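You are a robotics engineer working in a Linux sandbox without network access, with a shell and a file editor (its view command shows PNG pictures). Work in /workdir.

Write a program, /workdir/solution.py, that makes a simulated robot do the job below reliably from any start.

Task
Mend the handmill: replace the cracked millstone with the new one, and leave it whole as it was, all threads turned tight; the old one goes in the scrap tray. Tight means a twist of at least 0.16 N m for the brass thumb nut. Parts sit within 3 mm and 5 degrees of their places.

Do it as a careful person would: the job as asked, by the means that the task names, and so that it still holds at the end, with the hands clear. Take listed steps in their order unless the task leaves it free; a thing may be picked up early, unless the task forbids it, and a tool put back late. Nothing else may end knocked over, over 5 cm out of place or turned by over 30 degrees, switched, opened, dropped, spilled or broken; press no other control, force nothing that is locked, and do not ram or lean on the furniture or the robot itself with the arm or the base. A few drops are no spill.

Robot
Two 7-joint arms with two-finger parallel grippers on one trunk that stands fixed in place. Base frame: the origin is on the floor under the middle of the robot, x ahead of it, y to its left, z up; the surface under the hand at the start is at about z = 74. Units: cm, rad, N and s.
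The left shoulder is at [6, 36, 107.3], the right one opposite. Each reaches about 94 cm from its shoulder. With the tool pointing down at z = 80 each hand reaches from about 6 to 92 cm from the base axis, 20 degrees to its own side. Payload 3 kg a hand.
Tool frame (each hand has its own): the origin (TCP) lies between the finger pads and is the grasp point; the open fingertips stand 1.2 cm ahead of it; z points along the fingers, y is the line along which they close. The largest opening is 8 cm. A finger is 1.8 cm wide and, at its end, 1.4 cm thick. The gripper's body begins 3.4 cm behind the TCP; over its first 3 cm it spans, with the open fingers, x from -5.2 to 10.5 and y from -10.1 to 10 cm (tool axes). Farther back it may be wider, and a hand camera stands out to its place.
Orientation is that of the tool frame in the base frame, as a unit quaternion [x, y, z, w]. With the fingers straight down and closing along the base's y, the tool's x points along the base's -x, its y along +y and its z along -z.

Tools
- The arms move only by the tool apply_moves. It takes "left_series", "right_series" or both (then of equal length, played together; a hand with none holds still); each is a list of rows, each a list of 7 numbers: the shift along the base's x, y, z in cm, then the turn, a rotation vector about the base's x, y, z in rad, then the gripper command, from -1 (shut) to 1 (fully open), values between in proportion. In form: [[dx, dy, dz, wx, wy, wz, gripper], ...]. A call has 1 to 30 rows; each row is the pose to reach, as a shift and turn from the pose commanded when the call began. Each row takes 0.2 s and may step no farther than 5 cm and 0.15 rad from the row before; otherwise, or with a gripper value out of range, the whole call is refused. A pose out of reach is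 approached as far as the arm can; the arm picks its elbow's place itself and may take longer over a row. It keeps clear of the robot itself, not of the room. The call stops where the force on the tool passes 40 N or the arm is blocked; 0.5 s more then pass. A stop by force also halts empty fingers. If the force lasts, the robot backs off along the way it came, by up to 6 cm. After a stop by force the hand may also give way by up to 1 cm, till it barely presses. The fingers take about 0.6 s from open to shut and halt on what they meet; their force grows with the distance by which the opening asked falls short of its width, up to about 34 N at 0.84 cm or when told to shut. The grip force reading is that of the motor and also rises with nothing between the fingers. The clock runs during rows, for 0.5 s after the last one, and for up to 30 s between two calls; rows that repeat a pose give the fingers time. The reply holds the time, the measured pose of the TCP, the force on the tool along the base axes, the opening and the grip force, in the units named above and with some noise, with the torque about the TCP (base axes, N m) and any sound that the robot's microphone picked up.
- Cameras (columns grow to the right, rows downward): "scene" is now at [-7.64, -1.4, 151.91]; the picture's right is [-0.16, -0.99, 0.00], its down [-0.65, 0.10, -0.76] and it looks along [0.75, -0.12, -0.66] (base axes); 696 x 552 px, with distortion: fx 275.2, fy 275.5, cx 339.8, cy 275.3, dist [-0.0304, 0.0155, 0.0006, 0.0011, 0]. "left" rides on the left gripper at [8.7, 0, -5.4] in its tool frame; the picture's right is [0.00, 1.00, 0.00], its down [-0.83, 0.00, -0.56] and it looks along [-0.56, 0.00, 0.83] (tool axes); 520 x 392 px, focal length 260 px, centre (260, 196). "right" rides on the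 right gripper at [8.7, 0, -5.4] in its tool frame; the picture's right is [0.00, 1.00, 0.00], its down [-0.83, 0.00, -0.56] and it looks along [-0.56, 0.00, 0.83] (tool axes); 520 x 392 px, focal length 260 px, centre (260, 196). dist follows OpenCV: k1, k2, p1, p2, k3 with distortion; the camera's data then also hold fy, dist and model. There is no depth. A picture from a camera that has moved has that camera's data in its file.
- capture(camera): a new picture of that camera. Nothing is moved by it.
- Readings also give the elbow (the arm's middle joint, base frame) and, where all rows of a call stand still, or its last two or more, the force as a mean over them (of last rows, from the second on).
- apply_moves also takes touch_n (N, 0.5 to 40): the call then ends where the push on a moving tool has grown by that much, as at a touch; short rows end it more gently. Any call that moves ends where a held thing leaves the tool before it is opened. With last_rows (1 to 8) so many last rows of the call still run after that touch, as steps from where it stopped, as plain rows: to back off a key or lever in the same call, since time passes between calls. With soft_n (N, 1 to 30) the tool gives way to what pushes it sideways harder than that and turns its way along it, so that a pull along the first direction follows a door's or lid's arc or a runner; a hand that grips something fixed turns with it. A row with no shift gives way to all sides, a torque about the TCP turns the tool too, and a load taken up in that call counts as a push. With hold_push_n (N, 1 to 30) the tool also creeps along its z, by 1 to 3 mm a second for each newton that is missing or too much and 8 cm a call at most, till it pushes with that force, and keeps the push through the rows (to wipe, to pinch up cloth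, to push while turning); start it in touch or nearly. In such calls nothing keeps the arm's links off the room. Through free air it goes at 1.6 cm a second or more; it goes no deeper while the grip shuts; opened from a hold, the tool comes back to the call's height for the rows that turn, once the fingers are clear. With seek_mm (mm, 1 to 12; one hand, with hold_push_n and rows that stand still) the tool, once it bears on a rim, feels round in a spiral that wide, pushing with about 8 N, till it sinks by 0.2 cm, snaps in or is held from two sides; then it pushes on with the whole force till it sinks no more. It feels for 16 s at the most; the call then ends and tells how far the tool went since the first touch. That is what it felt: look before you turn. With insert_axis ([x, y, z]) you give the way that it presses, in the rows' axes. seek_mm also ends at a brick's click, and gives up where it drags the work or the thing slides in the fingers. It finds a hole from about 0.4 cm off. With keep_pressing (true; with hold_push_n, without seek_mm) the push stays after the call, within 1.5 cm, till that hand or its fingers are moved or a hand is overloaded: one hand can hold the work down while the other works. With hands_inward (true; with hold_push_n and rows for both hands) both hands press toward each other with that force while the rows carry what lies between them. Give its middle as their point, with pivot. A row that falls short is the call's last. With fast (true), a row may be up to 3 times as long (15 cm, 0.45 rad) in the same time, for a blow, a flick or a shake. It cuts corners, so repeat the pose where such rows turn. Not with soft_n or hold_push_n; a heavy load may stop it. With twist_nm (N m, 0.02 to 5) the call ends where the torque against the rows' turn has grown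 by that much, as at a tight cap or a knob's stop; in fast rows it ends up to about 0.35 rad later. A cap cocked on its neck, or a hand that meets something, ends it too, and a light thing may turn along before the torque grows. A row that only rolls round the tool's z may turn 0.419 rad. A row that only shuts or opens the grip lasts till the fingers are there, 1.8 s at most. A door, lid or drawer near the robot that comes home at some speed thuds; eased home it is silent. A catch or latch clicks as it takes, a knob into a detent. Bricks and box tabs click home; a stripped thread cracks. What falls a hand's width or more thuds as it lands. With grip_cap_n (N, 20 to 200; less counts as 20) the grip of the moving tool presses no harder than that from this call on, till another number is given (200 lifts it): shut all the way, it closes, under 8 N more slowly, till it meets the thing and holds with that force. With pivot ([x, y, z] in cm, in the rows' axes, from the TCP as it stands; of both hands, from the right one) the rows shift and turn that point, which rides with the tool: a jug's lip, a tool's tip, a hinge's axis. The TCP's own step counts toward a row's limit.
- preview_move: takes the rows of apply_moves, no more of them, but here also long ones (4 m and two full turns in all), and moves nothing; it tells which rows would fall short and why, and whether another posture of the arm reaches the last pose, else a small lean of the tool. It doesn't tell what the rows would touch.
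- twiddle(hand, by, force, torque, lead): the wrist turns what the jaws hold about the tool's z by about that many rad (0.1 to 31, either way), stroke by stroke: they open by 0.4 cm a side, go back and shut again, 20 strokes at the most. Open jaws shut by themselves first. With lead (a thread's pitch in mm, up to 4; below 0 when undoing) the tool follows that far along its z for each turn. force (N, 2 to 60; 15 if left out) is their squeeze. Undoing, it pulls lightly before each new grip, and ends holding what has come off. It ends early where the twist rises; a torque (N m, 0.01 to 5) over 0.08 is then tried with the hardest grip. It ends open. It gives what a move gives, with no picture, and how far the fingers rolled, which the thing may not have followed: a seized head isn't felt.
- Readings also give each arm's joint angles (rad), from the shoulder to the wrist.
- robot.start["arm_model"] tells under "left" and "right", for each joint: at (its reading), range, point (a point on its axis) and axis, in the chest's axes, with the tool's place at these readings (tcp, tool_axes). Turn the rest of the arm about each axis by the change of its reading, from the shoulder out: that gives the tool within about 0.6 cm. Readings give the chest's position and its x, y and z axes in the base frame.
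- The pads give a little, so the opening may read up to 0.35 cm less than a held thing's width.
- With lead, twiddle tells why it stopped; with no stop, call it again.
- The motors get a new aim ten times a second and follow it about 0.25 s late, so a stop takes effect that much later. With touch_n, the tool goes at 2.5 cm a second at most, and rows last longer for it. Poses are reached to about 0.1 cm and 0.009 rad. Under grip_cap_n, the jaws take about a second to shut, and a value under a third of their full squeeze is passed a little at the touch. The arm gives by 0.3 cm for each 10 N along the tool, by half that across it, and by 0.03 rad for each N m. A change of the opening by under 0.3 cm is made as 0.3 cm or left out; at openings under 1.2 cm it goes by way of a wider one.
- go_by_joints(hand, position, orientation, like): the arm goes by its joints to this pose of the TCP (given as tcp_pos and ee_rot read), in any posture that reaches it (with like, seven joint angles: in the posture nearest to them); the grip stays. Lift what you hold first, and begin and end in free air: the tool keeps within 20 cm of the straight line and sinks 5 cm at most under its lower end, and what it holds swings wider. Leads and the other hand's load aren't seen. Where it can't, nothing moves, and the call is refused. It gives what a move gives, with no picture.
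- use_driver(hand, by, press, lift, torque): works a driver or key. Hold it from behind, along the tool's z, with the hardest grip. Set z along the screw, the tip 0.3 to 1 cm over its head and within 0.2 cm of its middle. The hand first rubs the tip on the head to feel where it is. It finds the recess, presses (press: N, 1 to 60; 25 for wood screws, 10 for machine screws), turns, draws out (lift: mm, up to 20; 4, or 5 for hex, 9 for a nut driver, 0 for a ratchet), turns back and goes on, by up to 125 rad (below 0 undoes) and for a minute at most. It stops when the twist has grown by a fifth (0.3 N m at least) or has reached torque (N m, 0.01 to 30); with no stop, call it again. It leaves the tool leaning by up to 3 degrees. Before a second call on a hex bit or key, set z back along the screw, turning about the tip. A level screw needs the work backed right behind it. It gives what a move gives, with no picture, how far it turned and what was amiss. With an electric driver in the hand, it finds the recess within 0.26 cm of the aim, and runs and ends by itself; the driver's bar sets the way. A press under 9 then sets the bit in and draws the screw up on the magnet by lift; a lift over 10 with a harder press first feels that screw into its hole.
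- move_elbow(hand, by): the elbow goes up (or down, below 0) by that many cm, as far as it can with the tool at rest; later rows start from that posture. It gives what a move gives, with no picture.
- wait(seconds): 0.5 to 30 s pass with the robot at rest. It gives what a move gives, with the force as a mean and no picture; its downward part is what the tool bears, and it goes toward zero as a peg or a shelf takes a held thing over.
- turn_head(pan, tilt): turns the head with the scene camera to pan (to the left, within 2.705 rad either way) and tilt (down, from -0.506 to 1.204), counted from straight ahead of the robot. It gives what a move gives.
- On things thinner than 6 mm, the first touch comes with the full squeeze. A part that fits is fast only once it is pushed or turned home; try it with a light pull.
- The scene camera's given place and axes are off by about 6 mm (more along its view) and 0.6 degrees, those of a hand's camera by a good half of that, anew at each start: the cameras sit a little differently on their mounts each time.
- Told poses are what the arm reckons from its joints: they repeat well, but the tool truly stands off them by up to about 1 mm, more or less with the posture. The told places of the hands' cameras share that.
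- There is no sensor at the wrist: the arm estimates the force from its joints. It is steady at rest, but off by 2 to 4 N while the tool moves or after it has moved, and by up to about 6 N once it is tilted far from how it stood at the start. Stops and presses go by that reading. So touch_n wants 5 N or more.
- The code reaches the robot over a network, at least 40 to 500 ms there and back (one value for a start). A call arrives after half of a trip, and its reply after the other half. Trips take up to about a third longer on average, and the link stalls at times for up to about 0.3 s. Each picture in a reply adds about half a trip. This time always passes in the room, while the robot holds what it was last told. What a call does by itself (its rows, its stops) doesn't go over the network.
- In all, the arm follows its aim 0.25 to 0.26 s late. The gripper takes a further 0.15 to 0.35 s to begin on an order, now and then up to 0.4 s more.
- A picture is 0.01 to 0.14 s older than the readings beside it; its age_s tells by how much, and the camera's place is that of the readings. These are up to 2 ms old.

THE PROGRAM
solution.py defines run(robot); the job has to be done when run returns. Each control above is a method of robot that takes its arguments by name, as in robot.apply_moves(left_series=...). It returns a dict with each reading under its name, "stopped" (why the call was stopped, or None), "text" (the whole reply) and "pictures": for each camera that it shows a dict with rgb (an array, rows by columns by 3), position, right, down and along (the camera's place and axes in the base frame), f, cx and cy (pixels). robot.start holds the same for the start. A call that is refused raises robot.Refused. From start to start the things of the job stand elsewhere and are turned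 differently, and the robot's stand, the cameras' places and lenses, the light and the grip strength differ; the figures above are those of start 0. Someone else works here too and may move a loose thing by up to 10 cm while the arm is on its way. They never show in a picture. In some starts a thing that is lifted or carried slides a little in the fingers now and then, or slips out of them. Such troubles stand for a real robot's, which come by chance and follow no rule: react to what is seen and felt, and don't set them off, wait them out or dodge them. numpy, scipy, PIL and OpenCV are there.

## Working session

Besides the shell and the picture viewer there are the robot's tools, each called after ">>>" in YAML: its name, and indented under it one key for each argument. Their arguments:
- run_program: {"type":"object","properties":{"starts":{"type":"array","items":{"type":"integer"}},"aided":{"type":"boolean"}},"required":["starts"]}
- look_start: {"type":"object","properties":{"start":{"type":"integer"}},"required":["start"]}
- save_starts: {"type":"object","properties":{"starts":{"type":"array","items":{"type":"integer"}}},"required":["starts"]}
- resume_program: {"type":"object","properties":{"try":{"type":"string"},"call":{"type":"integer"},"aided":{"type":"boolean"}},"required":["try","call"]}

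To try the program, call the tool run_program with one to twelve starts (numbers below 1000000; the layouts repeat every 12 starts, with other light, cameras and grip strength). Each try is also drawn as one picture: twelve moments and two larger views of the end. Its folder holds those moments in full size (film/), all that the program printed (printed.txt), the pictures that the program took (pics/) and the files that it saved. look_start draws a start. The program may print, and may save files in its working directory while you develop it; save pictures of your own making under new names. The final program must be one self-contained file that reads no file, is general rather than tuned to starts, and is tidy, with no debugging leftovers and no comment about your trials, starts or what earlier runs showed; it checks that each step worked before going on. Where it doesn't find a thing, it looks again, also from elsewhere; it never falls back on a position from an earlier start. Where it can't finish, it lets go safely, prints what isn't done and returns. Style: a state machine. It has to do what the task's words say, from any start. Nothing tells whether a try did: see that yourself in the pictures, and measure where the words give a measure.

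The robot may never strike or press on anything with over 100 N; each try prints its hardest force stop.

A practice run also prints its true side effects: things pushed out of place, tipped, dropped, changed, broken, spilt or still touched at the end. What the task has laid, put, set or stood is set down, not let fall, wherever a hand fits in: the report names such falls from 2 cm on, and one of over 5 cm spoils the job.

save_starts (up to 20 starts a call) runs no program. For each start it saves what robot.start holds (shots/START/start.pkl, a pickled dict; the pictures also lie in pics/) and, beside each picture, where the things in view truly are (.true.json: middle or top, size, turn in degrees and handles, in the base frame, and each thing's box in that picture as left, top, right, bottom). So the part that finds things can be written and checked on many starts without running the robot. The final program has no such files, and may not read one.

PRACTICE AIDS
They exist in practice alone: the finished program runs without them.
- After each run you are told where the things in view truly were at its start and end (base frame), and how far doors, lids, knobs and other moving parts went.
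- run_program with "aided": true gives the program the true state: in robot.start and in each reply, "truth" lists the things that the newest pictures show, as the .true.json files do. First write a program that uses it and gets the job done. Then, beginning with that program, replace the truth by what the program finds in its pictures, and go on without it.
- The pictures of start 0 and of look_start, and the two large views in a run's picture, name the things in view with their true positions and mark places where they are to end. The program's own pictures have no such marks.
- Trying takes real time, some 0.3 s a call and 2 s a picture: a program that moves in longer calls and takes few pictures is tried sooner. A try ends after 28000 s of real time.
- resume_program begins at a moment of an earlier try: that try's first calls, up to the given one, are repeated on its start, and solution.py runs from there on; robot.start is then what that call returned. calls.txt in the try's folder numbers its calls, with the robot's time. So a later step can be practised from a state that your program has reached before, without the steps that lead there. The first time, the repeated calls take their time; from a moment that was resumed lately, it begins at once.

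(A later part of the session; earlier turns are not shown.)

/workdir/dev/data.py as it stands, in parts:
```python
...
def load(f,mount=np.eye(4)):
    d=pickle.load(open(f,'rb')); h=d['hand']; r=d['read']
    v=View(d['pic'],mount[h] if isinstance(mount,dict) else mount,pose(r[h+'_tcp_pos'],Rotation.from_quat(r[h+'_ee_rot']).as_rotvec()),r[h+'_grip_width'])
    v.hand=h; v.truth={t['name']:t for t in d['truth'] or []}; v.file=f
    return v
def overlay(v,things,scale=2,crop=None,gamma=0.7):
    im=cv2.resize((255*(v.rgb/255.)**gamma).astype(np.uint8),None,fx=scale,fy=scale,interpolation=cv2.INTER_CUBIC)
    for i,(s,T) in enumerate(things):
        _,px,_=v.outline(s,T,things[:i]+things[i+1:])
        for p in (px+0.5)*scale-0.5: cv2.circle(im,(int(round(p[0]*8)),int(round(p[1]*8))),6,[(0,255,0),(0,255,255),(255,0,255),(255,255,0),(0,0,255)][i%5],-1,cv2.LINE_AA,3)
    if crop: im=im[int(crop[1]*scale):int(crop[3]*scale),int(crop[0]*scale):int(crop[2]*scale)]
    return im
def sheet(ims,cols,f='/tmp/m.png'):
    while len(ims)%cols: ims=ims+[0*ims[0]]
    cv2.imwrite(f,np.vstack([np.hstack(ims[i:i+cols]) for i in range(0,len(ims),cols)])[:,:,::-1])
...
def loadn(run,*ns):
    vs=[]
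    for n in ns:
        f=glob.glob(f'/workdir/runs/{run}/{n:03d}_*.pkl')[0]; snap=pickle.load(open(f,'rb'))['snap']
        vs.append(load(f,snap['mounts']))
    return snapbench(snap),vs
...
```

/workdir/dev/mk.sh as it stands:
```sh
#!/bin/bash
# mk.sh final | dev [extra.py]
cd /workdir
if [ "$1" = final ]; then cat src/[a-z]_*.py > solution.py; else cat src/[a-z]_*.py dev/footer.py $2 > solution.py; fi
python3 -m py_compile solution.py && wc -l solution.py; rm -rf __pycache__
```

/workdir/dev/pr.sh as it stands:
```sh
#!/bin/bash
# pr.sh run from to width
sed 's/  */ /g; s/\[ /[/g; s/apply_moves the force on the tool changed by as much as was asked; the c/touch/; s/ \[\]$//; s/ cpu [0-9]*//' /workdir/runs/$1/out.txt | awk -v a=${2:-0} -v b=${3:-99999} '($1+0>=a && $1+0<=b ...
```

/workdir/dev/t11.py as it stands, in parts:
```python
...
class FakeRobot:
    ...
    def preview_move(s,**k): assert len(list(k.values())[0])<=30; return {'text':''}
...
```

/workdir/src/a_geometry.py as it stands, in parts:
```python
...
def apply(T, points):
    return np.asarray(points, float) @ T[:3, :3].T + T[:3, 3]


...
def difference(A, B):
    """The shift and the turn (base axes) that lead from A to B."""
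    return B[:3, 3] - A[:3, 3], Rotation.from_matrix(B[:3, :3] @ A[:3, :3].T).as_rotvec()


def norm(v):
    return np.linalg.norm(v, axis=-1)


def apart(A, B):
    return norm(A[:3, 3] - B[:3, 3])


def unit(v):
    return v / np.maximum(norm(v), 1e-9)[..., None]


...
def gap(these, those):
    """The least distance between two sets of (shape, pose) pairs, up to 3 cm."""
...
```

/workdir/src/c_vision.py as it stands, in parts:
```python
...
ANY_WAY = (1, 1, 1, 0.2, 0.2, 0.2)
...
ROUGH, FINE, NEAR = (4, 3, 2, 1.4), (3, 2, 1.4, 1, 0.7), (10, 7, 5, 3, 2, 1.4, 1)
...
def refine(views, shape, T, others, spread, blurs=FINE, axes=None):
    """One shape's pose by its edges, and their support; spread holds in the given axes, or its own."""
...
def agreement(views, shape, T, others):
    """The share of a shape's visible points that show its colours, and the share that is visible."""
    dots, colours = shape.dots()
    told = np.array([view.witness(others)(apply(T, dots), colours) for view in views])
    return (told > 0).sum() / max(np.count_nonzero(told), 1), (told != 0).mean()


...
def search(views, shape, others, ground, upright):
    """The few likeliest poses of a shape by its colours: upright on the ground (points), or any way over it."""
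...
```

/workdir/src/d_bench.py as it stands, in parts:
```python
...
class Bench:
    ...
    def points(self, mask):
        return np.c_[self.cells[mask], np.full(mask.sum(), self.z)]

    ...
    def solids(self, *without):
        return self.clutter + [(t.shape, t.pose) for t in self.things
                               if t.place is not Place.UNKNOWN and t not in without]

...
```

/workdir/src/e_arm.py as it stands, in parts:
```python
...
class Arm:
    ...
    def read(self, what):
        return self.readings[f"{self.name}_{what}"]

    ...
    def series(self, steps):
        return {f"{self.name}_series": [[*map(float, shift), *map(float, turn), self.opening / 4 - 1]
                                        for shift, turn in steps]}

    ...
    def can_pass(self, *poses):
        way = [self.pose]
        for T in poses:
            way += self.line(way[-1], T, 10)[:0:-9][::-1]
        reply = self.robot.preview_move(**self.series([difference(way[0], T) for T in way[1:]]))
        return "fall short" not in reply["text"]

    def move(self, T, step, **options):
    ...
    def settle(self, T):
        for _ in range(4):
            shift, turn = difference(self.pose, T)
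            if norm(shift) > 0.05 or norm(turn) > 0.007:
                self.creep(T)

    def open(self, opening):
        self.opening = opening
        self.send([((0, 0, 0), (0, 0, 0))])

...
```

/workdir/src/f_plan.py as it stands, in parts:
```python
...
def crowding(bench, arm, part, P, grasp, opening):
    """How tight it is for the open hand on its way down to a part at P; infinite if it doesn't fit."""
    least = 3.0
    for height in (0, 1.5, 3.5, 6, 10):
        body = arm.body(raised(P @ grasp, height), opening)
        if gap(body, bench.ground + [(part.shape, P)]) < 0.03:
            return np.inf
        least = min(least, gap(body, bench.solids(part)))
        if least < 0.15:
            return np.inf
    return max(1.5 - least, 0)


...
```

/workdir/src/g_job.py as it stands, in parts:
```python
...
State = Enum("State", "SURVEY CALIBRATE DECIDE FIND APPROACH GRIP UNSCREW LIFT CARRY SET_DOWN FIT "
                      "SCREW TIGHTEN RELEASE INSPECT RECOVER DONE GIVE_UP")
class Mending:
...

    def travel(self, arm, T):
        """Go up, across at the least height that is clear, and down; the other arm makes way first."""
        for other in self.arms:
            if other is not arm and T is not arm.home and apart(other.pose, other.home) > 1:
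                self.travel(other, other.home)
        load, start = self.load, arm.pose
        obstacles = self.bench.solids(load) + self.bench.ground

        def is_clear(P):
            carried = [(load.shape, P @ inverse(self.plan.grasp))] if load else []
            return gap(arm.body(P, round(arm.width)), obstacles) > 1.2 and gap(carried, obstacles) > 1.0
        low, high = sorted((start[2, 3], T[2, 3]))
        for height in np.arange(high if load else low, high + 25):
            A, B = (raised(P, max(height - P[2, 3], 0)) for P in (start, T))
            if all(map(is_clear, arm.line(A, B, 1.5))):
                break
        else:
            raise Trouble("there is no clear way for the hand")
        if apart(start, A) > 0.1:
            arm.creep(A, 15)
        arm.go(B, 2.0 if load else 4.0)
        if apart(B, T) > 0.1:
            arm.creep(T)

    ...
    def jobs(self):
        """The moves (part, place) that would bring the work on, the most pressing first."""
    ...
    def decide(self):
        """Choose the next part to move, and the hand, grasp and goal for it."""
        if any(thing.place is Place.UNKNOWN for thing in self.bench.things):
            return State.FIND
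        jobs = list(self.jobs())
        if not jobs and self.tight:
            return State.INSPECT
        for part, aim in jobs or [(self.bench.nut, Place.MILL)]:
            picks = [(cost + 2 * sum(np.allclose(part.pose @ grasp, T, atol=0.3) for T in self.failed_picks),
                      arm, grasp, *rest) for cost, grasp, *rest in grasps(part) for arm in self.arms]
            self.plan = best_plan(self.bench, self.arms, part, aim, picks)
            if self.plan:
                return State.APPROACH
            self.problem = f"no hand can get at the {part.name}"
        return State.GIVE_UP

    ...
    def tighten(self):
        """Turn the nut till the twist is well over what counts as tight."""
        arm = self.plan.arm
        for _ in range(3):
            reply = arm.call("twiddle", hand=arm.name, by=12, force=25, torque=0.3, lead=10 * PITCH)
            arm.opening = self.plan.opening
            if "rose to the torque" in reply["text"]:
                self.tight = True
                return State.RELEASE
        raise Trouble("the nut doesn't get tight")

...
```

View /tmp/m.png

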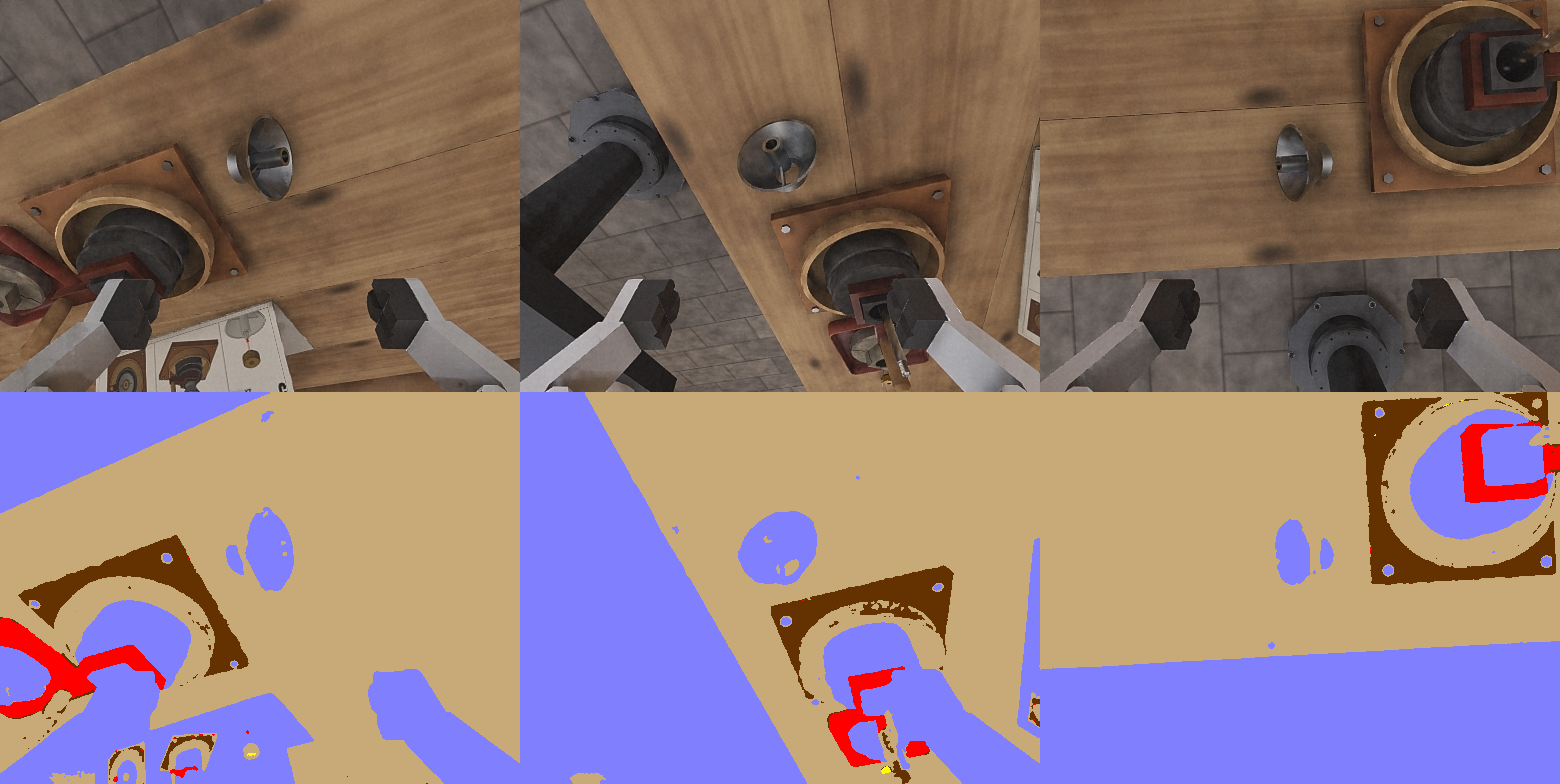

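```bash
cd /workdir && cat > /tmp/t.py <<'EOF'
exec(open('/workdir/dev/data.py').read())
b,vs=loadn('010_start0',444,446,448)
th=b.hopper; others=b.solids(th); scene=others+b.ground
t=time.time()
for up in (True,False):
    for T in search(vs,th.shape,scene,b.points(b.top),up):
        T2,s=refine(vs,th.shape,T,others,ANY_WAY,ROUGH+(1,))
        print(up,apply(T,th.shape.middle),T[:3,2],'->',apply(T2,th.shape.middle),T2[:3,2],'%.2f'%s,agreement(vs,th.shape,T2,scene),'%.2f'%gap([(th.shape,T2)],scene))
    print(time.time()-t)
EOF
python3 /tmp/t.py
```

```text
True [66.36 14.87 77.04] [0. 0. 1.] -> [65.57 14.85 75.29] [ 0.25 -0.22  0.94] 0.20 (np.float64(0.8472727272727273), np.float64(0.7638888888888888)) -1.99
True [66.21 15.02 77.04] [0. 0. 1.] -> [65.47 14.81 75.12] [ 0.23 -0.24  0.94] 0.21 (np.float64(0.8059701492537313), np.float64(0.7444444444444445)) -1.98
True [67.12 15.31 77.04] [0. 0. 1.] -> [66.25 15.17 76.72] [ 0.04 -0.21  0.98] 0.16 (np.float64(0.8515406162464986), np.float64(0.9916666666666667)) -0.60
1.3566296100616455
False [66.35 14.81 76.75] [ 0.76 -0.33  0.56] -> [66.63 14.76 75.  ] [ 0.86 -0.15  0.49] 0.16 (np.float64(0.8918918918918919), np.float64(0.7194444444444444)) -2.00
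False [66.39 14.92 76.94] [ 0.87 -0.32  0.37] -> [66.9  15.32 76.59] [ 0.89 -0.19  0.42] 0.15 (np.float64(0.8739495798319328), np.float64(0.9916666666666667)) -0.59
False [66.17 14.95 77.55] [-0.97 -0.23 -0.03] -> [66.44 14.57 77.81] [-0.96 -0.24  0.12] 0.11 (np.float64(0.9222222222222223), np.float64(1.0)) -0.20
False [66.43 14.89 76.65] [-0.71 -0.49 -0.51] -> [66.72 14.86 77.46] [-0.67 -0.65 -0.37] 0.15 (np.float64(0.8403361344537815), np.float64(0.9916666666666667)) -1.06
False [66.31 14.8  77.14] [-0.91 -0.36 -0.21] -> [66.3  14.66 78.67] [-0.86 -0.5  -0.06] 0.14 (np.float64(0.8555555555555555), np.float64(1.0)) 0.34
False [66.09 14.8  76.89] [-0.81 -0.44 -0.38] -> [66.69 14.75 77.67] [-0.72 -0.61 -0.34] 0.17 (np.float64(0.8599439775910365), np.float64(0.9916666666666667)) -0.85
False [65.84 14.84 76.99] [-0.95 -0.25 -0.19] -> [65.17 14.59 78.58] [-0.98 -0.18 -0.05] 0.11 (np.float64(0.825), np.float64(1.0)) 0.27
False [66.22 14.71 76.6 ] [ 0.72 -0.52  0.47] -> [66.15 14.27 77.49] [ 0.75 -0.48  0.45] 0.13 (np.float64(0.8777777777777778), np.float64(1.0)) 0.42
3.5907974243164062
```

```bash
cd /workdir && cat > /tmp/t.py <<'EOF'
exec(open('/workdir/dev/data.py').read())
b,vs=loadn('010_start0',232,248,288,307,313,332)
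sheet([overlay(v,[],2,(130,110,390,370),0.55) for v in vs],3)
L=pickle.load(open('runs/010_start0/log.pkl','rb'))
for n,name,k,o in L[297:330]:
    if name=='apply_moves': print(n,o['t'],len(k['left_series']),np.array(k['left_series'][-1]),k.get('touch_n'),o['left_tcp_pos'],o['left_contact_force'],(o['stopped'] or '')[:20], np.array(o['left_joint angles']))
EOF
python3 /tmp/t.py
```

```text
299 656.3 1 [ 0.14 -0.06  0.    0.    0.01 -0.   -1.  ] 10 [72.42, -4.88, 95.23] [-3.0, -1.3, -4.3]  [-1.86 -0.89  2.3   1.61  0.48  0.41 -2.73]
300 657.3 1 [-0.02 -0.01  0.08  0.   -0.   -0.   -1.  ] 10 [72.48, -4.89, 95.41] [-2.5, 0.5, -4.1]  [-1.86 -0.89  2.3   1.61  0.48  0.41 -2.73]
301 658.3 1 [-0.08 -0.   -0.1   0.   -0.   -0.   -1.  ] 10 [72.36, -4.95, 95.28] [-3.4, 0.2, -3.5]  [-1.86 -0.89  2.3   1.61  0.48  0.41 -2.73]
302 659.4 1 [ 0.04  0.06  0.03  0.   -0.   -0.   -1.  ] 10 [72.42, -4.83, 95.3] [-3.4, -0.4, -2.8]  [-1.86 -0.89  2.29  1.61  0.47  0.41 -2.73]
303 660.6 2 [-0.02 -0.06 -0.65 -0.01 -0.   -0.   -1.  ] 10 [72.32, -4.88, 94.61] [-2.3, -0.7, -4.5]  [-1.86 -0.9   2.3   1.61  0.48  0.39 -2.73]
304 661.6 1 [ 0.08 -0.01  0.04  0.    0.   -0.   -1.  ] 10 [72.47, -4.94, 94.67] [-3.5, -0.4, -4.7]  [-1.87 -0.89  2.31  1.61  0.48  0.39 -2.74]
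305 662.6 1 [-0.07  0.05 -0.02  0.    0.    0.01 -1.  ] 10 [72.37, -4.84, 94.66] [-1.9, -0.1, -6.0]  [-1.86 -0.89  2.3   1.61  0.48  0.39 -2.73]
306 663.6 1 [ 0.03 -0.05 -0.01  0.    0.   -0.   -1.  ] 10 [72.36, -4.86, 94.65] [-2.1, -0.2, -6.2]  [-1.86 -0.89  2.3   1.61  0.48  0.39 -2.73]
308 665.3 1 [ 0.03 -0.07  0.   -0.    0.   -0.   -1.  ] 10 [72.38, -4.99, 94.63] [-1.5, -0.9, -4.8]  [-1.87 -0.89  2.31  1.6   0.48  0.4  -2.74]
309 666.3 1 [ 0.01  0.06  0.02 -0.   -0.01  0.01 -1.  ] 10 [72.45, -4.95, 94.68] [-2.5, 0.2, -5.1]  [-1.87 -0.9   2.3   1.6   0.48  0.4  -2.73]
310 667.3 1 [-0.06  0.02 -0.03 -0.    0.   -0.   -1.  ] 10 [72.42, -4.94, 94.66] [-3.2, -0.3, -4.8]  [-1.87 -0.9   2.31  1.61  0.48  0.4  -2.73]
311 670.2 21 [ 0.    0.   -6.25  0.    0.    0.   -1.  ] 8 [72.37, -4.91, 92.15] [-2.3, -0.3, -4.2] stopped in row 11 (l [-1.89 -0.93  2.33  1.61  0.49  0.35 -2.72]
312 672.2 6 [ 0.    0.    2.51  0.    0.    0.   -1.  ] 25 [72.35, -4.87, 94.62] [-3.0, -0.6, -5.0]  [-1.87 -0.89  2.31  1.61  0.47  0.39 -2.72]
314 673.9 1 [-0.03 -0.03  0.03 -0.    0.01  0.   -1.  ] 10 [72.41, -4.98, 94.64] [-2.7, -0.7, -4.7]  [-1.87 -0.89  2.31  1.61  0.47  0.39 -2.72]
315 674.9 1 [-0.09  0.08  0.01  0.    0.01  0.   -1.  ] 10 [72.24, -4.91, 94.73] [-2.7, -0.6, -3.7]  [-1.86 -0.89  2.3   1.61  0.47  0.41 -2.71]
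316 676.0 1 [ 0.08  0.01 -0.08 -0.   -0.   -0.01 -1.  ] 10 [72.31, -4.91, 94.66] [-2.2, -1.3, -4.6]  [-1.87 -0.89  2.31  1.61  0.47  0.41 -2.73]
317 679.0 21 [ 0.    0.   -6.25  0.    0.    0.   -1.  ] 8 [72.38, -4.92, 92.08] [1.1, -3.2, -6.0] stopped in row 11 (l [-1.89 -0.92  2.35  1.61  0.49  0.35 -2.73]
318 681.0 6 [ 0.    0.    2.58  0.    0.    0.   -1.  ] 25 [72.3, -4.84, 94.81] [-4.4, -0.1, -5.6]  [-1.87 -0.88  2.31  1.61  0.47  0.39 -2.73]
320 682.6 1 [ 0.07 -0.2   0.    0.    0.01  0.01 -1.  ] 10 [72.44, -5.02, 94.71] [-1.8, -0.5, -4.6]  [-1.88 -0.89  2.31  1.59  0.47  0.43 -2.71]
321 683.6 1 [-0.07 -0.02  0.1   0.   -0.   -0.   -1.  ] 10 [72.33, -5.13, 94.91] [-1.4, -0.6, -4.8]  [-1.87 -0.89  2.31  1.6   0.47  0.41 -2.72]
322 684.6 1 [ 0.04  0.09 -0.1   0.    0.    0.01 -1.  ] 10 [72.35, -4.92, 94.78] [-2.1, -0.2, -5.5]  [-1.87 -0.89  2.31  1.59  0.46  0.43 -2.72]
323 685.6 1 [ 0.02 -0.12  0.03 -0.01 -0.   -0.   -1.  ] 10 [72.34, -5.11, 94.79] [-2.0, -0.7, -6.2]  [-1.87 -0.89  2.31  1.6   0.47  0.41 -2.71]
324 686.7 1 [ 0.03  0.07 -0.07  0.    0.   -0.   -1.  ] 10 [72.42, -5.0, 94.74] [-3.1, -1.6, -4.6]  [-1.88 -0.89  2.31  1.6   0.46  0.41 -2.72]
325 687.8 1 [-0.05 -0.04 -0.02 -0.    0.    0.01 -1.  ] 10 [72.32, -5.09, 94.7] [-3.0, -1.3, -3.8]  [-1.88 -0.89  2.32  1.6   0.47  0.42 -2.72]
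326 688.8 1 [ 0.05  0.05  0.02  0.   -0.   -0.   -1.  ] 10 [72.42, -4.97, 94.72] [-2.0, -0.8, -4.7]  [-1.87 -0.89  2.31  1.59  0.46  0.42 -2.71]
327 689.8 1 [-0.05 -0.07 -0.   -0.01 -0.   -0.   -1.  ] 10 [72.4, -5.09, 94.75] [-3.1, -0.4, -5.1]  [-1.88 -0.89  2.31  1.6   0.47  0.41 -2.71]
328 694.8 21 [ 0.    0.   -6.25  0.    0.    0.   -1.  ] 8 [72.4, -5.02, 88.4] [-1.4, -0.5, -4.5]  [-1.93 -0.98  2.39  1.58  0.5   0.32 -2.71]
329 699.5 20 [ 0.    0.   -5.95  0.    0.    0.   -1.  ] 8 [72.38, -5.01, 83.3] [-1.8, 1.3, -6.4] stopped in row 19 (l [-1.97 -1.07  2.44  1.54  0.52  0.27 -2.69]
330 700.9 1 [0.   0.   0.   0.   0.   0.   0.75] None [72.41, -5.08, 83.38] [-1.9, -0.6, 0.5]  [-1.98 -1.06  2.45  1.54  0.52  0.26 -2.7 ]
```

View /tmp/m.png

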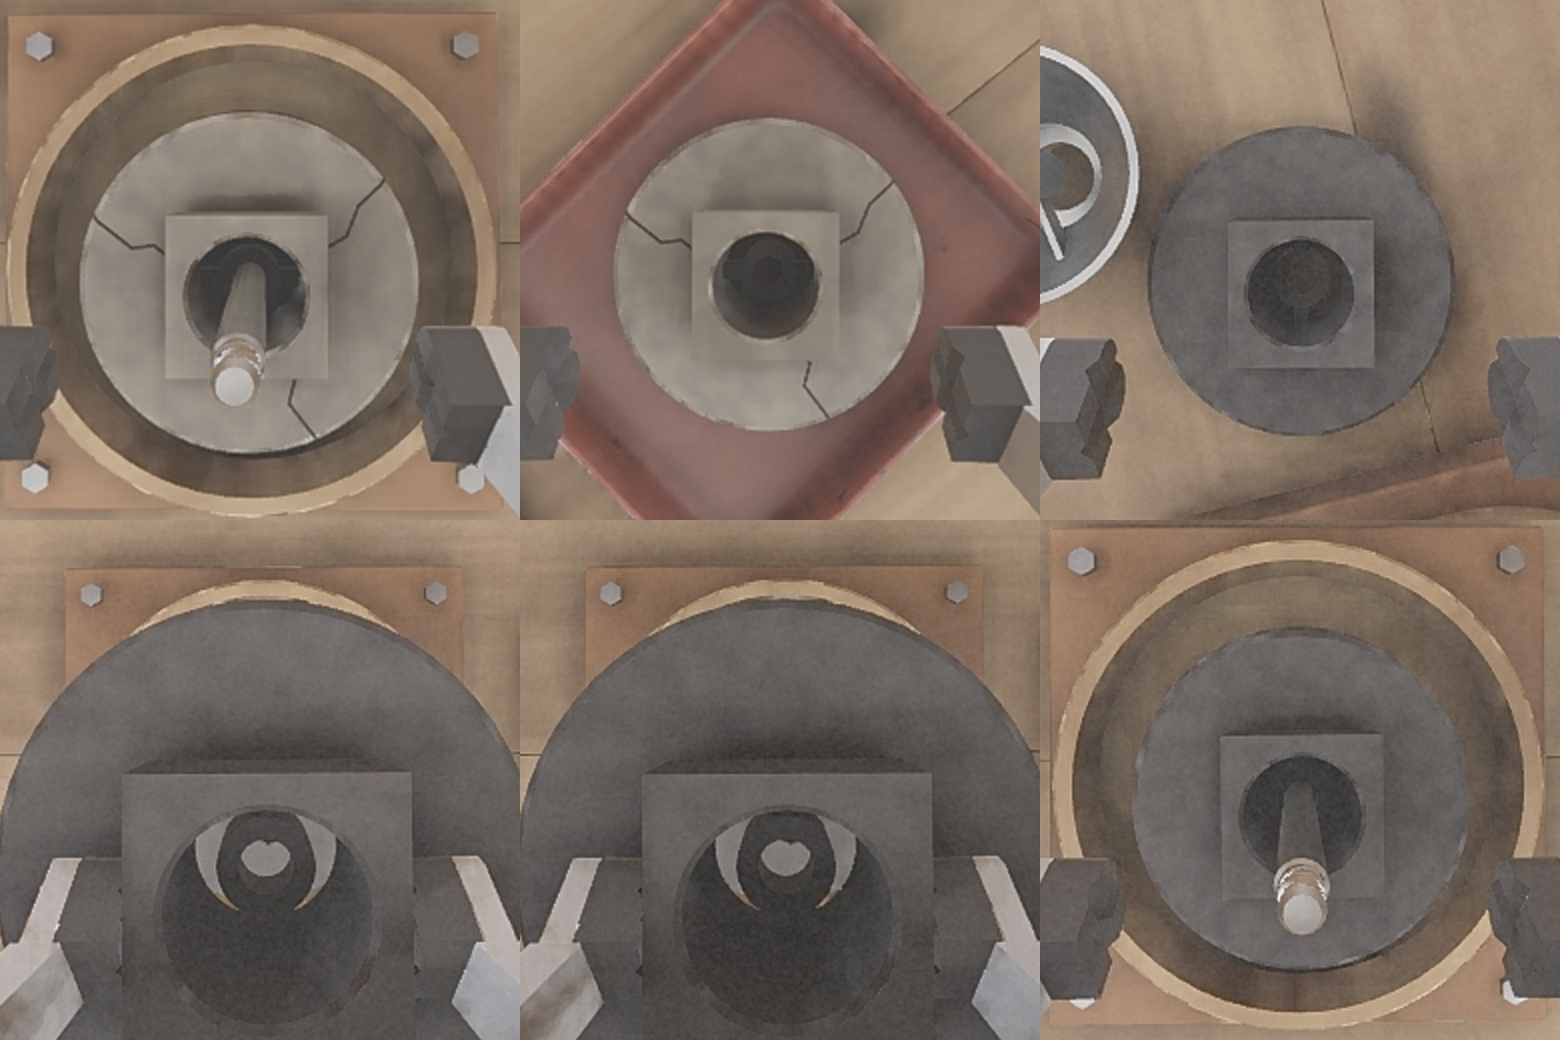

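```bash
cd /workdir && python3 - <<'EOF'
import re
def sub(f,a,b,n=1):
    s=open(f).read(); assert s.count(a)>=1,(f,a); open(f,'w').write(s.replace(a,b,n))
sub('src/f_plan.py',"""        if gap(body, bench.ground + [(part.shape, P)]) < 0.03:
""","""        if gap(body, bench.ground) < 0.03 or gap(body, [(part.shape, P)]) < 0.3:
""")
sub('src/e_arm.py',"""        reply = self.robot.preview_move(**self.series([difference(way[0], T) for T in way[1:]]))
        return "fall short" not in reply["text"]
""","""        steps = [difference(way[0], way[0])]
        for T in way[1:]:
            shift, turn = difference(way[0], T)
            steps.append((shift, min(turn, turn - 2 * np.pi * unit(turn), key=lambda t: norm(t - steps[-1][1]))))
        return "fall short" not in self.robot.preview_move(**self.series(steps[1:]))["text"]
""")
sub('src/e_arm.py',"""        for _ in range(4):
            shift, turn = difference(self.pose, T)
            if norm(shift) > 0.05 or norm(turn) > 0.007:
""","""        for _ in range(3):
            shift, turn = difference(self.pose, T)
            if norm(shift * (1, 1, 0.4)) > 0.06 or norm(turn) > 0.01:
""")
sub('src/g_job.py',"""        jobs = list(self.jobs())
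        if not jobs and self.tight:
            return State.INSPECT
""","""        jobs = list(self.jobs())
        if not jobs and self.tight:
            return State.INSPECT
        self.make_way()
""")
sub('src/g_job.py',"""        for other in self.arms:
            if other is not arm and T is not arm.home and apart(other.pose, other.home) > 1:
                self.travel(other, other.home)
""","""        if T is not arm.home:
            self.make_way(arm)
""")
sub('src/g_job.py',"""    def travel(self, arm, T):
""","""    def make_way(self, working=None):
        for arm in self.arms:
            if arm is not working and apart(arm.pose, arm.home) > 1:
                self.travel(arm, arm.home)

    def travel(self, arm, T):
""")
EOF
cat > dev/sub.py <<'EOF'
def sub(f,a,b,n=1):
    f='/workdir/src/'+[x for x in __import__('os').listdir('/workdir/src') if x.startswith(f+'_')][0] if len(f)==1 else f
    s=open(f).read(); assert s.count(a)>=1,(f,a); open(f,'w').write(s.replace(a,b,n))
EOF
cat > dev/sum.sh <<'EOF'
#!/bin/bash
# one-screen summary of runs
for r in "$@"; do f=$r/out.txt; echo "== $r $(tail -1 $f | cut -d' ' -f1,2) | $(cut -c1-110 $r/printed.txt | tail -2 | tr '\n' ' ') | short $(grep -c 'fall short' $f)"
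grep -E "!!|False|Traceback|Error|heard|plan .* None" $f | sed 's/  */ /g; s/\[ /[/g' | cut -c1-140 | head -${N:-8}; done
EOF
chmod +x dev/sum.sh; dev/mk.sh dev
```

```text
1426 solution.py
```

>>> run_program:
  starts: [0,1,2,3,4,5,6,7,8,9,10,11]
  aided: true

```text
start 0: the program ran to its end; ended at 293 s after 131 calls; force stops 0; side effects: none; picture: runs/011_start0/film.png
truly, at the start (base frame, cm): new millstone middle [83.9, 13.8, 76.2], turned 167.0 degrees; wooden handmill crank middle [73.0, -8.0, 84.9], turned -90.0 degrees; tin handmill hopper middle [73.0, -5.0, 85.8], turned -90.0 degrees; brass thumb nut middle [73.0, -5.0, 89.7], turned -90.0 degrees; cracked millstone middle [73.0, -5.0, 81.2], turned -90.0 degrees; scrap top [73.4, -29.3, 74.4], turned -84.0 degrees; scrap tray middle [73.4, -29.3, 75.3], turned -84.0 degrees
truly, at the end (base frame, cm): new millstone middle [83.9, 13.8, 76.2], turned 167.0 degrees; wooden handmill crank middle [66.1, 13.7, 77.7], turned 176.0 degrees; tin handmill hopper middle [68.0, -58.1, 77.0], turned -91.0 degrees; brass thumb nut middle [74.1, -48.0, 74.8], turned 159.0 degrees; cracked millstone middle [73.0, -5.0, 81.2], turned -90.0 degrees; scrap top [73.4, -29.3, 74.4], turned -84.0 degrees; scrap tray middle [73.4, -29.3, 75.3], turned -84.0 degrees
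Not finished, because no hand can get at the cracked stone: the new stone isn't in the mill; the crank isn't in the mill; the hopper isn't in the mill; the thumb nut isn't in the mill; the cracked stone isn't in the tray; the nut hasn't been tightened.

start 1: the program ran to its end; ended at 265 s after 130 calls; force stops 0; side effects: none; picture: runs/011_start1/film.png
truly, at the start (base frame, cm): new millstone middle [75.7, 37.1, 76.2], turned 8.0 degrees; wooden handmill crank middle [73.0, 7.0, 84.9], turned -90.0 degrees; tin handmill hopper middle [73.0, 10.0, 85.8], turned -90.0 degrees; brass thumb nut middle [73.0, 10.0, 89.7], turned -90.0 degrees; cracked millstone middle [73.0, 10.0, 81.2], turned -90.0 degrees; scrap top [81.2, -20.4, 74.4], turned -95.0 degrees
truly, at the end (base frame, cm): new millstone middle [75.7, 37.1, 76.2], turned 8.0 degrees; wooden handmill crank middle [84.0, 26.0, 77.7], turned 180.0 degrees; tin handmill hopper middle [73.9, 56.1, 77.0], turned -89.0 degrees; brass thumb nut middle [72.0, 26.1, 74.8], turned 160.0 degrees; cracked millstone middle [73.0, 10.0, 81.2], turned -90.0 degrees; scrap top [81.2, -20.4, 74.4], turned -95.0 degrees
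Not finished, because no hand can get at the cracked stone: the new stone isn't in the mill; the crank isn't in the mill; the hopper isn't in the mill; the thumb nut isn't in the mill; the cracked stone isn't in the tray; the nut hasn't been tightened.

start 2: the program ran to its end; ended at 416 s after 177 calls; force stops 0; side effects: none; picture: runs/011_start2/film.png
truly, at the start (base frame, cm): new millstone middle [65.1, 21.5, 76.2], turned 154.0 degrees; wooden handmill crank middle [73.0, -3.0, 84.9], turned -90.0 degrees; tin handmill hopper middle [73.0, 0.0, 85.8], turned -90.0 degrees; brass thumb nut middle [73.0, 0.0, 89.7], turned -90.0 degrees; cracked millstone middle [73.0, 0.0, 81.2], turned -90.0 degrees; scrap top [76.7, -25.0, 74.4], turned -117.0 degrees; scrap tray middle [76.7, -25.0, 75.3], turned -117.0 degrees
truly, at the end (base frame, cm): new millstone middle [65.1, 21.5, 76.2], turned 154.0 degrees; wooden handmill crank middle [86.0, -40.0, 77.7], turned 180.0 degrees; tin handmill hopper middle [74.0, -56.0, 77.0], turned -90.0 degrees; brass thumb nut middle [74.0, -42.0, 74.8], turned 154.0 degrees; cracked millstone middle [73.0, 0.0, 81.2], turned -90.0 degrees; scrap top [76.7, -25.0, 74.4], turned -117.0 degrees
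Not finished, because no hand can get at the cracked stone: the new stone isn't in the mill; the crank isn't in the mill; the hopper isn't in the mill; the thumb nut isn't in the mill; the cracked stone isn't in the tray; the nut hasn't been tightened.

start 3: the program ran to its end; ended at 3133 s after 1312 calls; force stops 0; side effects: none; picture: runs/011_start3/film.png
truly, at the start (base frame, cm): new millstone middle [73.1, 25.9, 76.2], turned -154.0 degrees; wooden handmill crank middle [73.0, -3.0, 84.9], turned -90.0 degrees; tin handmill hopper middle [73.0, 0.0, 85.8], turned -90.0 degrees; brass thumb nut middle [73.0, 0.0, 89.7], turned -90.0 degrees; cracked millstone middle [73.0, 0.0, 81.2], turned -90.0 degrees; scrap top [78.0, -21.7, 74.4], turned -87.0 degrees; scrap tray middle [78.0, -21.7, 75.3], turned -87.0 degrees
truly, at the end (base frame, cm): new millstone middle [73.1, 25.9, 76.2], turned -154.0 degrees; wooden handmill crank middle [73.0, -3.0, 84.9], turned -90.0 degrees; tin handmill hopper middle [73.0, 0.0, 85.8], turned -90.0 degrees; brass thumb nut middle [73.0, 0.0, 89.7], turned -90.0 degrees; cracked millstone middle [73.0, 0.0, 81.2], turned -90.0 degrees; scrap top [78.0, -21.7, 74.4], turned -87.0 degrees
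Not finished, because the thumb nut is no longer where it was: the new stone isn't in the mill; the thumb nut isn't in the mill; the cracked stone isn't in the tray; the nut hasn't been tightened.

start 4: the program ran to its end; ended at 257 s after 124 calls; force stops 0; side effects: none; picture: runs/011_start4/film.png
truly, at the start (base frame, cm): new millstone middle [67.0, 22.8, 76.2], turned -60.0 degrees; wooden handmill crank middle [73.0, -3.0, 84.9], turned -90.0 degrees; tin handmill hopper middle [73.0, 0.0, 85.8], turned -90.0 degrees; brass thumb nut middle [73.0, 0.0, 89.7], turned -90.0 degrees; cracked millstone middle [73.0, 0.0, 81.2], turned -90.0 degrees; scrap top [70.7, -30.0, 74.4], turned -89.0 degrees; scrap tray middle [70.7, -30.0, 75.3], turned -89.0 degrees
truly, at the end (base frame, cm): new millstone middle [67.0, 22.8, 76.2], turned -60.0 degrees; wooden handmill crank middle [74.1, -16.0, 77.7], turned -179.0 degrees; tin handmill hopper middle [74.0, -50.0, 77.0], turned -91.0 degrees; brass thumb nut middle [78.0, 34.1, 74.8], turned 158.0 degrees; cracked millstone middle [73.0, 0.0, 81.2], turned -90.0 degrees; scrap top [70.7, -30.0, 74.4], turned -89.0 degrees; scrap tray middle [70.7, -30.0, 75.3], turned -89.0 degrees
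Not finished, because no hand can get at the cracked stone: the new stone isn't in the mill; the crank isn't in the mill; the hopper isn't in the mill; the thumb nut isn't in the mill; the cracked stone isn't in the tray; the nut hasn't been tightened.

start 5: the program ran to its end; ended at 287 s after 129 calls; force stops 0; side effects: none; picture: runs/011_start5/film.png
truly, at the start (base frame, cm): new millstone middle [78.3, 10.0, 76.2], turned 59.0 degrees; wooden handmill crank middle [73.0, -13.0, 84.9], turned -90.0 degrees; tin handmill hopper middle [73.0, -10.0, 85.8], turned -90.0 degrees; brass thumb nut middle [73.0, -10.0, 89.7], turned -90.0 degrees; cracked millstone middle [73.0, -10.0, 81.2], turned -90.0 degrees; scrap top [73.8, -40.4, 74.4], turned -94.0 degrees; scrap tray middle [73.8, -40.4, 75.3], turned -94.0 degrees
truly, at the end (base frame, cm): new millstone middle [78.3, 10.0, 76.2], turned 59.0 degrees; wooden handmill crank middle [66.1, 11.9, 77.7], turned -90.0 degrees; tin handmill hopper middle [74.1, -60.1, 77.0], turned -91.0 degrees; brass thumb nut middle [76.1, -26.1, 74.8], turned 156.0 degrees; cracked millstone middle [73.0, -10.0, 81.2], turned -90.0 degrees; scrap top [73.8, -40.4, 74.4], turned -94.0 degrees
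Not finished, because no hand can get at the cracked stone: the new stone isn't in the mill; the crank isn't in the mill; the hopper isn't in the mill; the thumb nut isn't in the mill; the cracked stone isn't in the tray; the nut hasn't been tightened.

start 6: the program ran to its end; ended at 283 s after 135 calls; force stops 0; side effects: none; picture: runs/011_start6/film.png
truly, at the start (base frame, cm): new millstone middle [67.4, 32.2, 76.2], turned 50.0 degrees; wooden handmill crank middle [73.0, 7.0, 84.9], turned -90.0 degrees; tin handmill hopper middle [73.0, 10.0, 85.8], turned -90.0 degrees; brass thumb nut middle [73.0, 10.0, 89.7], turned -90.0 degrees; cracked millstone middle [73.0, 10.0, 81.2], turned -90.0 degrees; scrap top [75.0, -16.7, 74.4], turned -71.0 degrees
truly, at the end (base frame, cm): new millstone middle [67.4, 32.2, 76.2], turned 50.0 degrees; wooden handmill crank middle [84.1, 38.0, 77.7], turned 180.0 degrees; tin handmill hopper middle [78.0, 46.0, 77.0], turned -89.0 degrees; brass thumb nut middle [80.1, 28.0, 74.8], turned 160.0 degrees; cracked millstone middle [73.0, 10.0, 81.2], turned -90.0 degrees; scrap top [75.0, -16.7, 74.4], turned -71.0 degrees
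Not finished, because no hand can get at the cracked stone: the new stone isn't in the mill; the crank isn't in the mill; the hopper isn't in the mill; the thumb nut isn't in the mill; the cracked stone isn't in the tray; the nut hasn't been tightened.

start 7: the program ran to its end; ended at 257 s after 130 calls; force stops 0; side effects: none; picture: runs/011_start7/film.png
truly, at the start (base frame, cm): new millstone middle [71.6, 25.9, 76.2], turned -49.0 degrees; wooden handmill crank middle [78.0, 2.0, 84.9], turned -90.0 degrees; tin handmill hopper middle [78.0, 5.0, 85.8], turned -90.0 degrees; brass thumb nut middle [78.0, 5.0, 89.7], turned -90.0 degrees; cracked millstone middle [78.0, 5.0, 81.2], turned -90.0 degrees; scrap top [73.5, -24.5, 74.4], turned -64.0 degrees; scrap tray middle [73.5, -24.5, 75.3], turned -64.0 degrees
truly, at the end (base frame, cm): new millstone middle [71.6, 25.9, 76.2], turned -49.0 degrees; wooden handmill crank middle [84.1, -39.9, 77.7], turned -180.0 degrees; tin handmill hopper middle [78.0, 53.9, 77.0], turned -90.0 degrees; brass thumb nut middle [78.0, 39.9, 74.8], turned 158.0 degrees; cracked millstone middle [78.0, 5.0, 81.2], turned -90.0 degrees; scrap top [73.5, -24.5, 74.4], turned -64.0 degrees; scrap tray middle [73.5, -24.5, 75.3], turned -64.0 degrees
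Not finished, because no hand can get at the cracked stone: the new stone isn't in the mill; the crank isn't in the mill; the hopper isn't in the mill; the thumb nut isn't in the mill; the cracked stone isn't in the tray; the nut hasn't been tightened.

start 8: the program ran to its end; ended at 264 s after 127 calls; force stops 0; side effects: none; picture: runs/011_start8/film.png
truly, at the start (base frame, cm): new millstone middle [67.9, 21.0, 76.2], turned 11.0 degrees; wooden handmill crank middle [73.0, -3.0, 84.9], turned -90.0 degrees; tin handmill hopper middle [73.0, 0.0, 85.8], turned -90.0 degrees; brass thumb nut middle [73.0, 0.0, 89.7], turned -90.0 degrees; cracked millstone middle [73.0, 0.0, 81.2], turned -90.0 degrees; scrap top [67.1, -24.6, 74.4], turned -82.0 degrees; scrap tray middle [67.1, -24.6, 75.3], turned -82.0 degrees
truly, at the end (base frame, cm): new millstone middle [67.9, 21.0, 76.2], turned 11.0 degrees; wooden handmill crank middle [82.0, -21.9, 77.7], turned -90.0 degrees; tin handmill hopper middle [74.2, 48.0, 77.0], turned -90.0 degrees; brass thumb nut middle [78.1, 34.1, 74.8], turned 158.0 degrees; cracked millstone middle [73.0, 0.0, 81.2], turned -90.0 degrees; scrap top [67.1, -24.6, 74.4], turned -82.0 degrees; scrap tray middle [67.1, -24.6, 75.3], turned -82.0 degrees
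Not finished, because no hand can get at the cracked stone: the new stone isn't in the mill; the crank isn't in the mill; the hopper isn't in the mill; the thumb nut isn't in the mill; the cracked stone isn't in the tray; the nut hasn't been tightened.

start 9: the program ran to its end; ended at 271 s after 133 calls; force stops 0; side effects: none; picture: runs/011_start9/film.png
truly, at the start (base frame, cm): new millstone middle [67.0, 29.8, 76.2], turned -54.0 degrees; wooden handmill crank middle [73.0, -3.0, 84.9], turned -90.0 degrees; tin handmill hopper middle [73.0, 0.0, 85.8], turned -90.0 degrees; brass thumb nut middle [73.0, 0.0, 89.7], turned -90.0 degrees; cracked millstone middle [73.0, 0.0, 81.2], turned -90.0 degrees; scrap top [82.2, -28.6, 74.4], turned -59.0 degrees; scrap tray middle [82.2, -28.6, 75.3], turned -59.0 degrees
truly, at the end (base frame, cm): new millstone middle [67.0, 29.8, 76.2], turned -54.0 degrees; wooden handmill crank middle [68.0, -40.0, 77.7], turned 0.0 degrees; tin handmill hopper middle [72.0, -48.0, 77.0], turned -90.0 degrees; brass thumb nut middle [70.0, -18.1, 74.8], turned 163.0 degrees; cracked millstone middle [73.0, 0.0, 81.2], turned -90.0 degrees; scrap top [82.2, -28.6, 74.4], turned -59.0 degrees
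Not finished, because no hand can get at the cracked stone: the new stone isn't in the mill; the crank isn't in the mill; the hopper isn't in the mill; the thumb nut isn't in the mill; the cracked stone isn't in the tray; the nut hasn't been tightened.

start 10: the program ran to its end; ended at 528 s after 221 calls; force stops 0; side effects: none; picture: runs/011_start10/film.png
truly, at the start (base frame, cm): new millstone middle [66.0, 25.4, 76.2], turned 84.0 degrees; wooden handmill crank middle [73.0, -3.0, 84.9], turned -90.0 degrees; tin handmill hopper middle [73.0, 0.0, 85.8], turned -90.0 degrees; brass thumb nut middle [73.0, 0.0, 89.7], turned -90.0 degrees; cracked millstone middle [73.0, 0.0, 81.2], turned -90.0 degrees; scrap top [72.1, -27.0, 74.4], turned -61.0 degrees; scrap tray middle [72.1, -27.0, 75.3], turned -61.0 degrees
truly, at the end (base frame, cm): new millstone middle [66.0, 25.4, 76.2], turned 84.0 degrees; wooden handmill crank middle [84.1, -42.0, 77.7], turned 180.0 degrees; tin handmill hopper middle [80.0, 35.9, 77.0], turned -89.0 degrees; brass thumb nut middle [78.0, 18.0, 74.8], turned 150.0 degrees; cracked millstone middle [73.0, 0.0, 81.2], turned -90.0 degrees; scrap top [72.1, -27.0, 74.4], turned -61.0 degrees; scrap tray middle [72.1, -27.0, 75.3], turned -61.0 degrees
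Not finished, because no hand can get at the cracked stone: the new stone isn't in the mill; the crank isn't in the mill; the hopper isn't in the mill; the thumb nut isn't in the mill; the cracked stone isn't in the tray; the nut hasn't been tightened.

start 11: the program ran to its end; ended at 279 s after 132 calls; force stops 0; side effects: none; picture: runs/011_start11/film.png
truly, at the start (base frame, cm): new millstone middle [74.2, 33.2, 76.2], turned 133.0 degrees; wooden handmill crank middle [73.0, 2.0, 84.9], turned -90.0 degrees; tin handmill hopper middle [73.0, 5.0, 85.8], turned -90.0 degrees; brass thumb nut middle [73.0, 5.0, 89.7], turned -90.0 degrees; cracked millstone middle [73.0, 5.0, 81.2], turned -90.0 degrees; scrap top [67.0, -25.4, 74.4], turned -76.0 degrees; scrap tray middle [67.0, -25.4, 75.3], turned -76.0 degrees
truly, at the end (base frame, cm): new millstone middle [74.2, 33.2, 76.2], turned 133.0 degrees; wooden handmill crank middle [80.0, -18.0, 77.7], turned -89.0 degrees; tin handmill hopper middle [74.0, 52.0, 77.0], turned -89.0 degrees; brass thumb nut middle [78.0, 22.0, 74.8], turned 151.0 degrees; cracked millstone middle [73.0, 5.0, 81.2], turned -90.0 degrees; scrap top [67.0, -25.4, 74.4], turned -76.0 degrees; scrap tray middle [67.0, -25.4, 75.3], turned -76.0 degrees
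Not finished, because no hand can get at the cracked stone: the new stone isn't in the mill; the crank isn't in the mill; the hopper isn't in the mill; the thumb nut isn't in the mill; the cracked stone isn't in the tray; the nut hasn't been tightened.
```

```bash
cd /workdir && N=5 dev/sum.sh runs/011_start* | grep -v "cracked stone T" | cut -c1-150 | sed 's/Not finished, because no hand can get at the cracked stone[^|]*//'; dev/pr.sh 011_start3 0 45 130
```

```text
== runs/011_start0 127 287 | | short 0
116 269 !! Trouble("the right hand didn't get through: stopped in row 6 (right hand): the force on the tool changed by as much as was asked;
== runs/011_start1 126 260 | | short 0
== runs/011_start10 217 522 | | short 
27 64 confirm thumb nut False UNKNOWN sup 0.74 ag 0.50 [73.04 0.06 89.72] yaw 0.6 tilt 0.0 | err(0) [0.04 0.06 0.02] yaw 0.0 tt 0
27 64 !! Trouble('the thumb nut is no longer where it was')
124 280 confirm crank False UNKNOWN sup 0.73 ag 0.41 [72.95 -2.93 84.95] yaw -89.9 tilt 0.0 | err(0) [-0.05 0.07 0.05] yaw 0.1 tt 0
138 319 confirm crank False UNKNOWN sup 0.71 ag 0.50 [72.92 -2.91 84.96] yaw -90.3 tilt 0.0 | err(0) [-0.08 0.09 0.06] yaw -0.3 tt 0
152 358 confirm crank False UNKNOWN sup 0.71 ag 0.44 [72.93 -2.92 84.94] yaw -90.3 tilt 0.0 | err(0) [-0.07 0.08 0.04] yaw -0.3 tt 0
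== runs/011_start11 128 274 | | short 
== runs/011_start2 173 410 | | short 0
112 248 confirm crank False UNKNOWN sup 0.70 ag 0.50 [73.07 -3.01 84.9 ] yaw -90.1 tilt 0.0 | err(0) [0.07 -0.01 0. ] yaw -0.1 tt 0
127 289 confirm crank False UNKNOWN sup 0.69 ag 0.44 [73.02 -3.01 84.91] yaw -90.2 tilt 0.0 | err(0) [0.02 -0.01 0.01] yaw -0.2 tt 0
142 330 confirm crank False UNKNOWN sup 0.66 ag 0.43 [73.06 -3. 84.96] yaw -90.4 tilt 0.0 | err(0) [0.06 -0. 0.06] yaw -0.4 tt 0
== runs/011_start3 1308 3126 | Not finished, because the thumb nut is no longer where it was: the new stone isn't in the mill; the thumb nut   | short
27 62 confirm thumb nut False UNKNOWN sup 0.80 ag 0.45 [72.94 0.02 89.65] yaw 0.3 tilt 0.0 | err(0) [-0.06 0.02 -0.05] yaw 0.0 tt 0
27 62 !! Trouble('the thumb nut is no longer where it was')
42 98 confirm thumb nut False UNKNOWN sup 0.83 ag 0.34 [72.92 0.02 89.66] yaw 0.2 tilt 0.0 | err(0) [-0.08 0.02 -0.04] yaw -0.0 tt 0
55 129 confirm thumb nut False UNKNOWN sup 0.78 ag 0.40 [72.94 0.02 89.69] yaw 0.2 tilt 0.0 | err(0) [-0.06 0.02 -0.01] yaw -0.0 tt 0
68 160 confirm thumb nut False UNKNOWN sup 0.80 ag 0.39 [72.94 0.03 89.69] yaw 0.2 tilt 0.0 | err(0) [-0.06 0.03 -0.01] yaw -0.0 tt 0
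== runs/011_start4 120 252 | | short 0
== runs/011_start5 125 281 | | short 0
== runs/011_start6 131 278 | | short 0
== runs/011_start7 126 252 | | short 0
== runs/011_start8 123 258 | | short 0
== runs/011_start9 129 266 | | short 0
0 0 SURVEY
4 3 locate mill True sup 0.35 [73.47 -0.47 81.9 ] yaw 90.3 tilt 0.0
4 3 locate scrap tray True sup 0.39 [77.85 -22.31 75.28] yaw -87.5 tilt 0.0 | err(3) [-0.15 -0.61 -0.02] yaw -0.5 tt 0
4 3 locate new stone True sup 0.71 [73.66 25.78 76.2 ] yaw 116.5 tilt 0.0 | err(0) [0.56 -0.12 -0. ] yaw 0.5 tt 0
4 3 CALIBRATE
10 19 mill [72.93 0.04 73.99] sup 0.55 [-0.02 -0.38 0.45] [0.21 0.12 0.28]
18 41 mill [72.97 0.01 74.01] sup 0.50 [0.37 0.23 -0.14] [0.27 0.26 -0.3 ]
18 41 DECIDE
21 51 plan thumb nut TABLE ('left', 'pick', array([72.97, 0.01, 90.21, -0. , -0. , 0. , -1.18]), 'put', array([76. , 42. , 75.36, 
21 51 APPROACH
24 56 mill [72.92 0.02 73.99] sup 0.62
24 56 confirm thumb nut True MILL sup 0.83 ag 0.59 [72.92 0.02 89.69] yaw 0.3 tilt 0.0 | err(0) [-0.08 0.02 -0.01] yaw 0.0 tt 0
24 56 GRIP
27 62 mill [72.94 0.02 73.95] sup 0.58
27 62 confirm thumb nut False UNKNOWN sup 0.80 ag 0.45 [72.94 0.02 89.65] yaw 0.3 tilt 0.0 | err(0) [-0.06 0.02 -0.05] yaw 0.0 tt 
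27 62 !! Trouble('the thumb nut is no longer where it was')
27 62 RECOVER
29 66 DECIDE
29 66 FIND
36 77 locate thumb nut True sup 0.65 [72.92 -0.01 89.64] yaw 0.3 tilt 0.8 | err(0) [-0.08 -0.01 -0.06] yaw 0.0 tt 0
36 77 DECIDE
39 92 plan thumb nut TABLE ('left', 'pick', array([72.94, 0.02, 90.15, -0. , -0. , 0. , -0.78]), 'put', array([76. , 42. , 75.36, 
39 92 APPROACH
42 98 mill [72.92 0.02 73.96] sup 0.62
42 98 confirm thumb nut False UNKNOWN sup 0.83 ag 0.34 [72.92 0.02 89.66] yaw 0.2 tilt 0.0 | err(0) [-0.08 0.02 -0.04] yaw -0.0 tt
42 98 DECIDE
42 98 FIND
```

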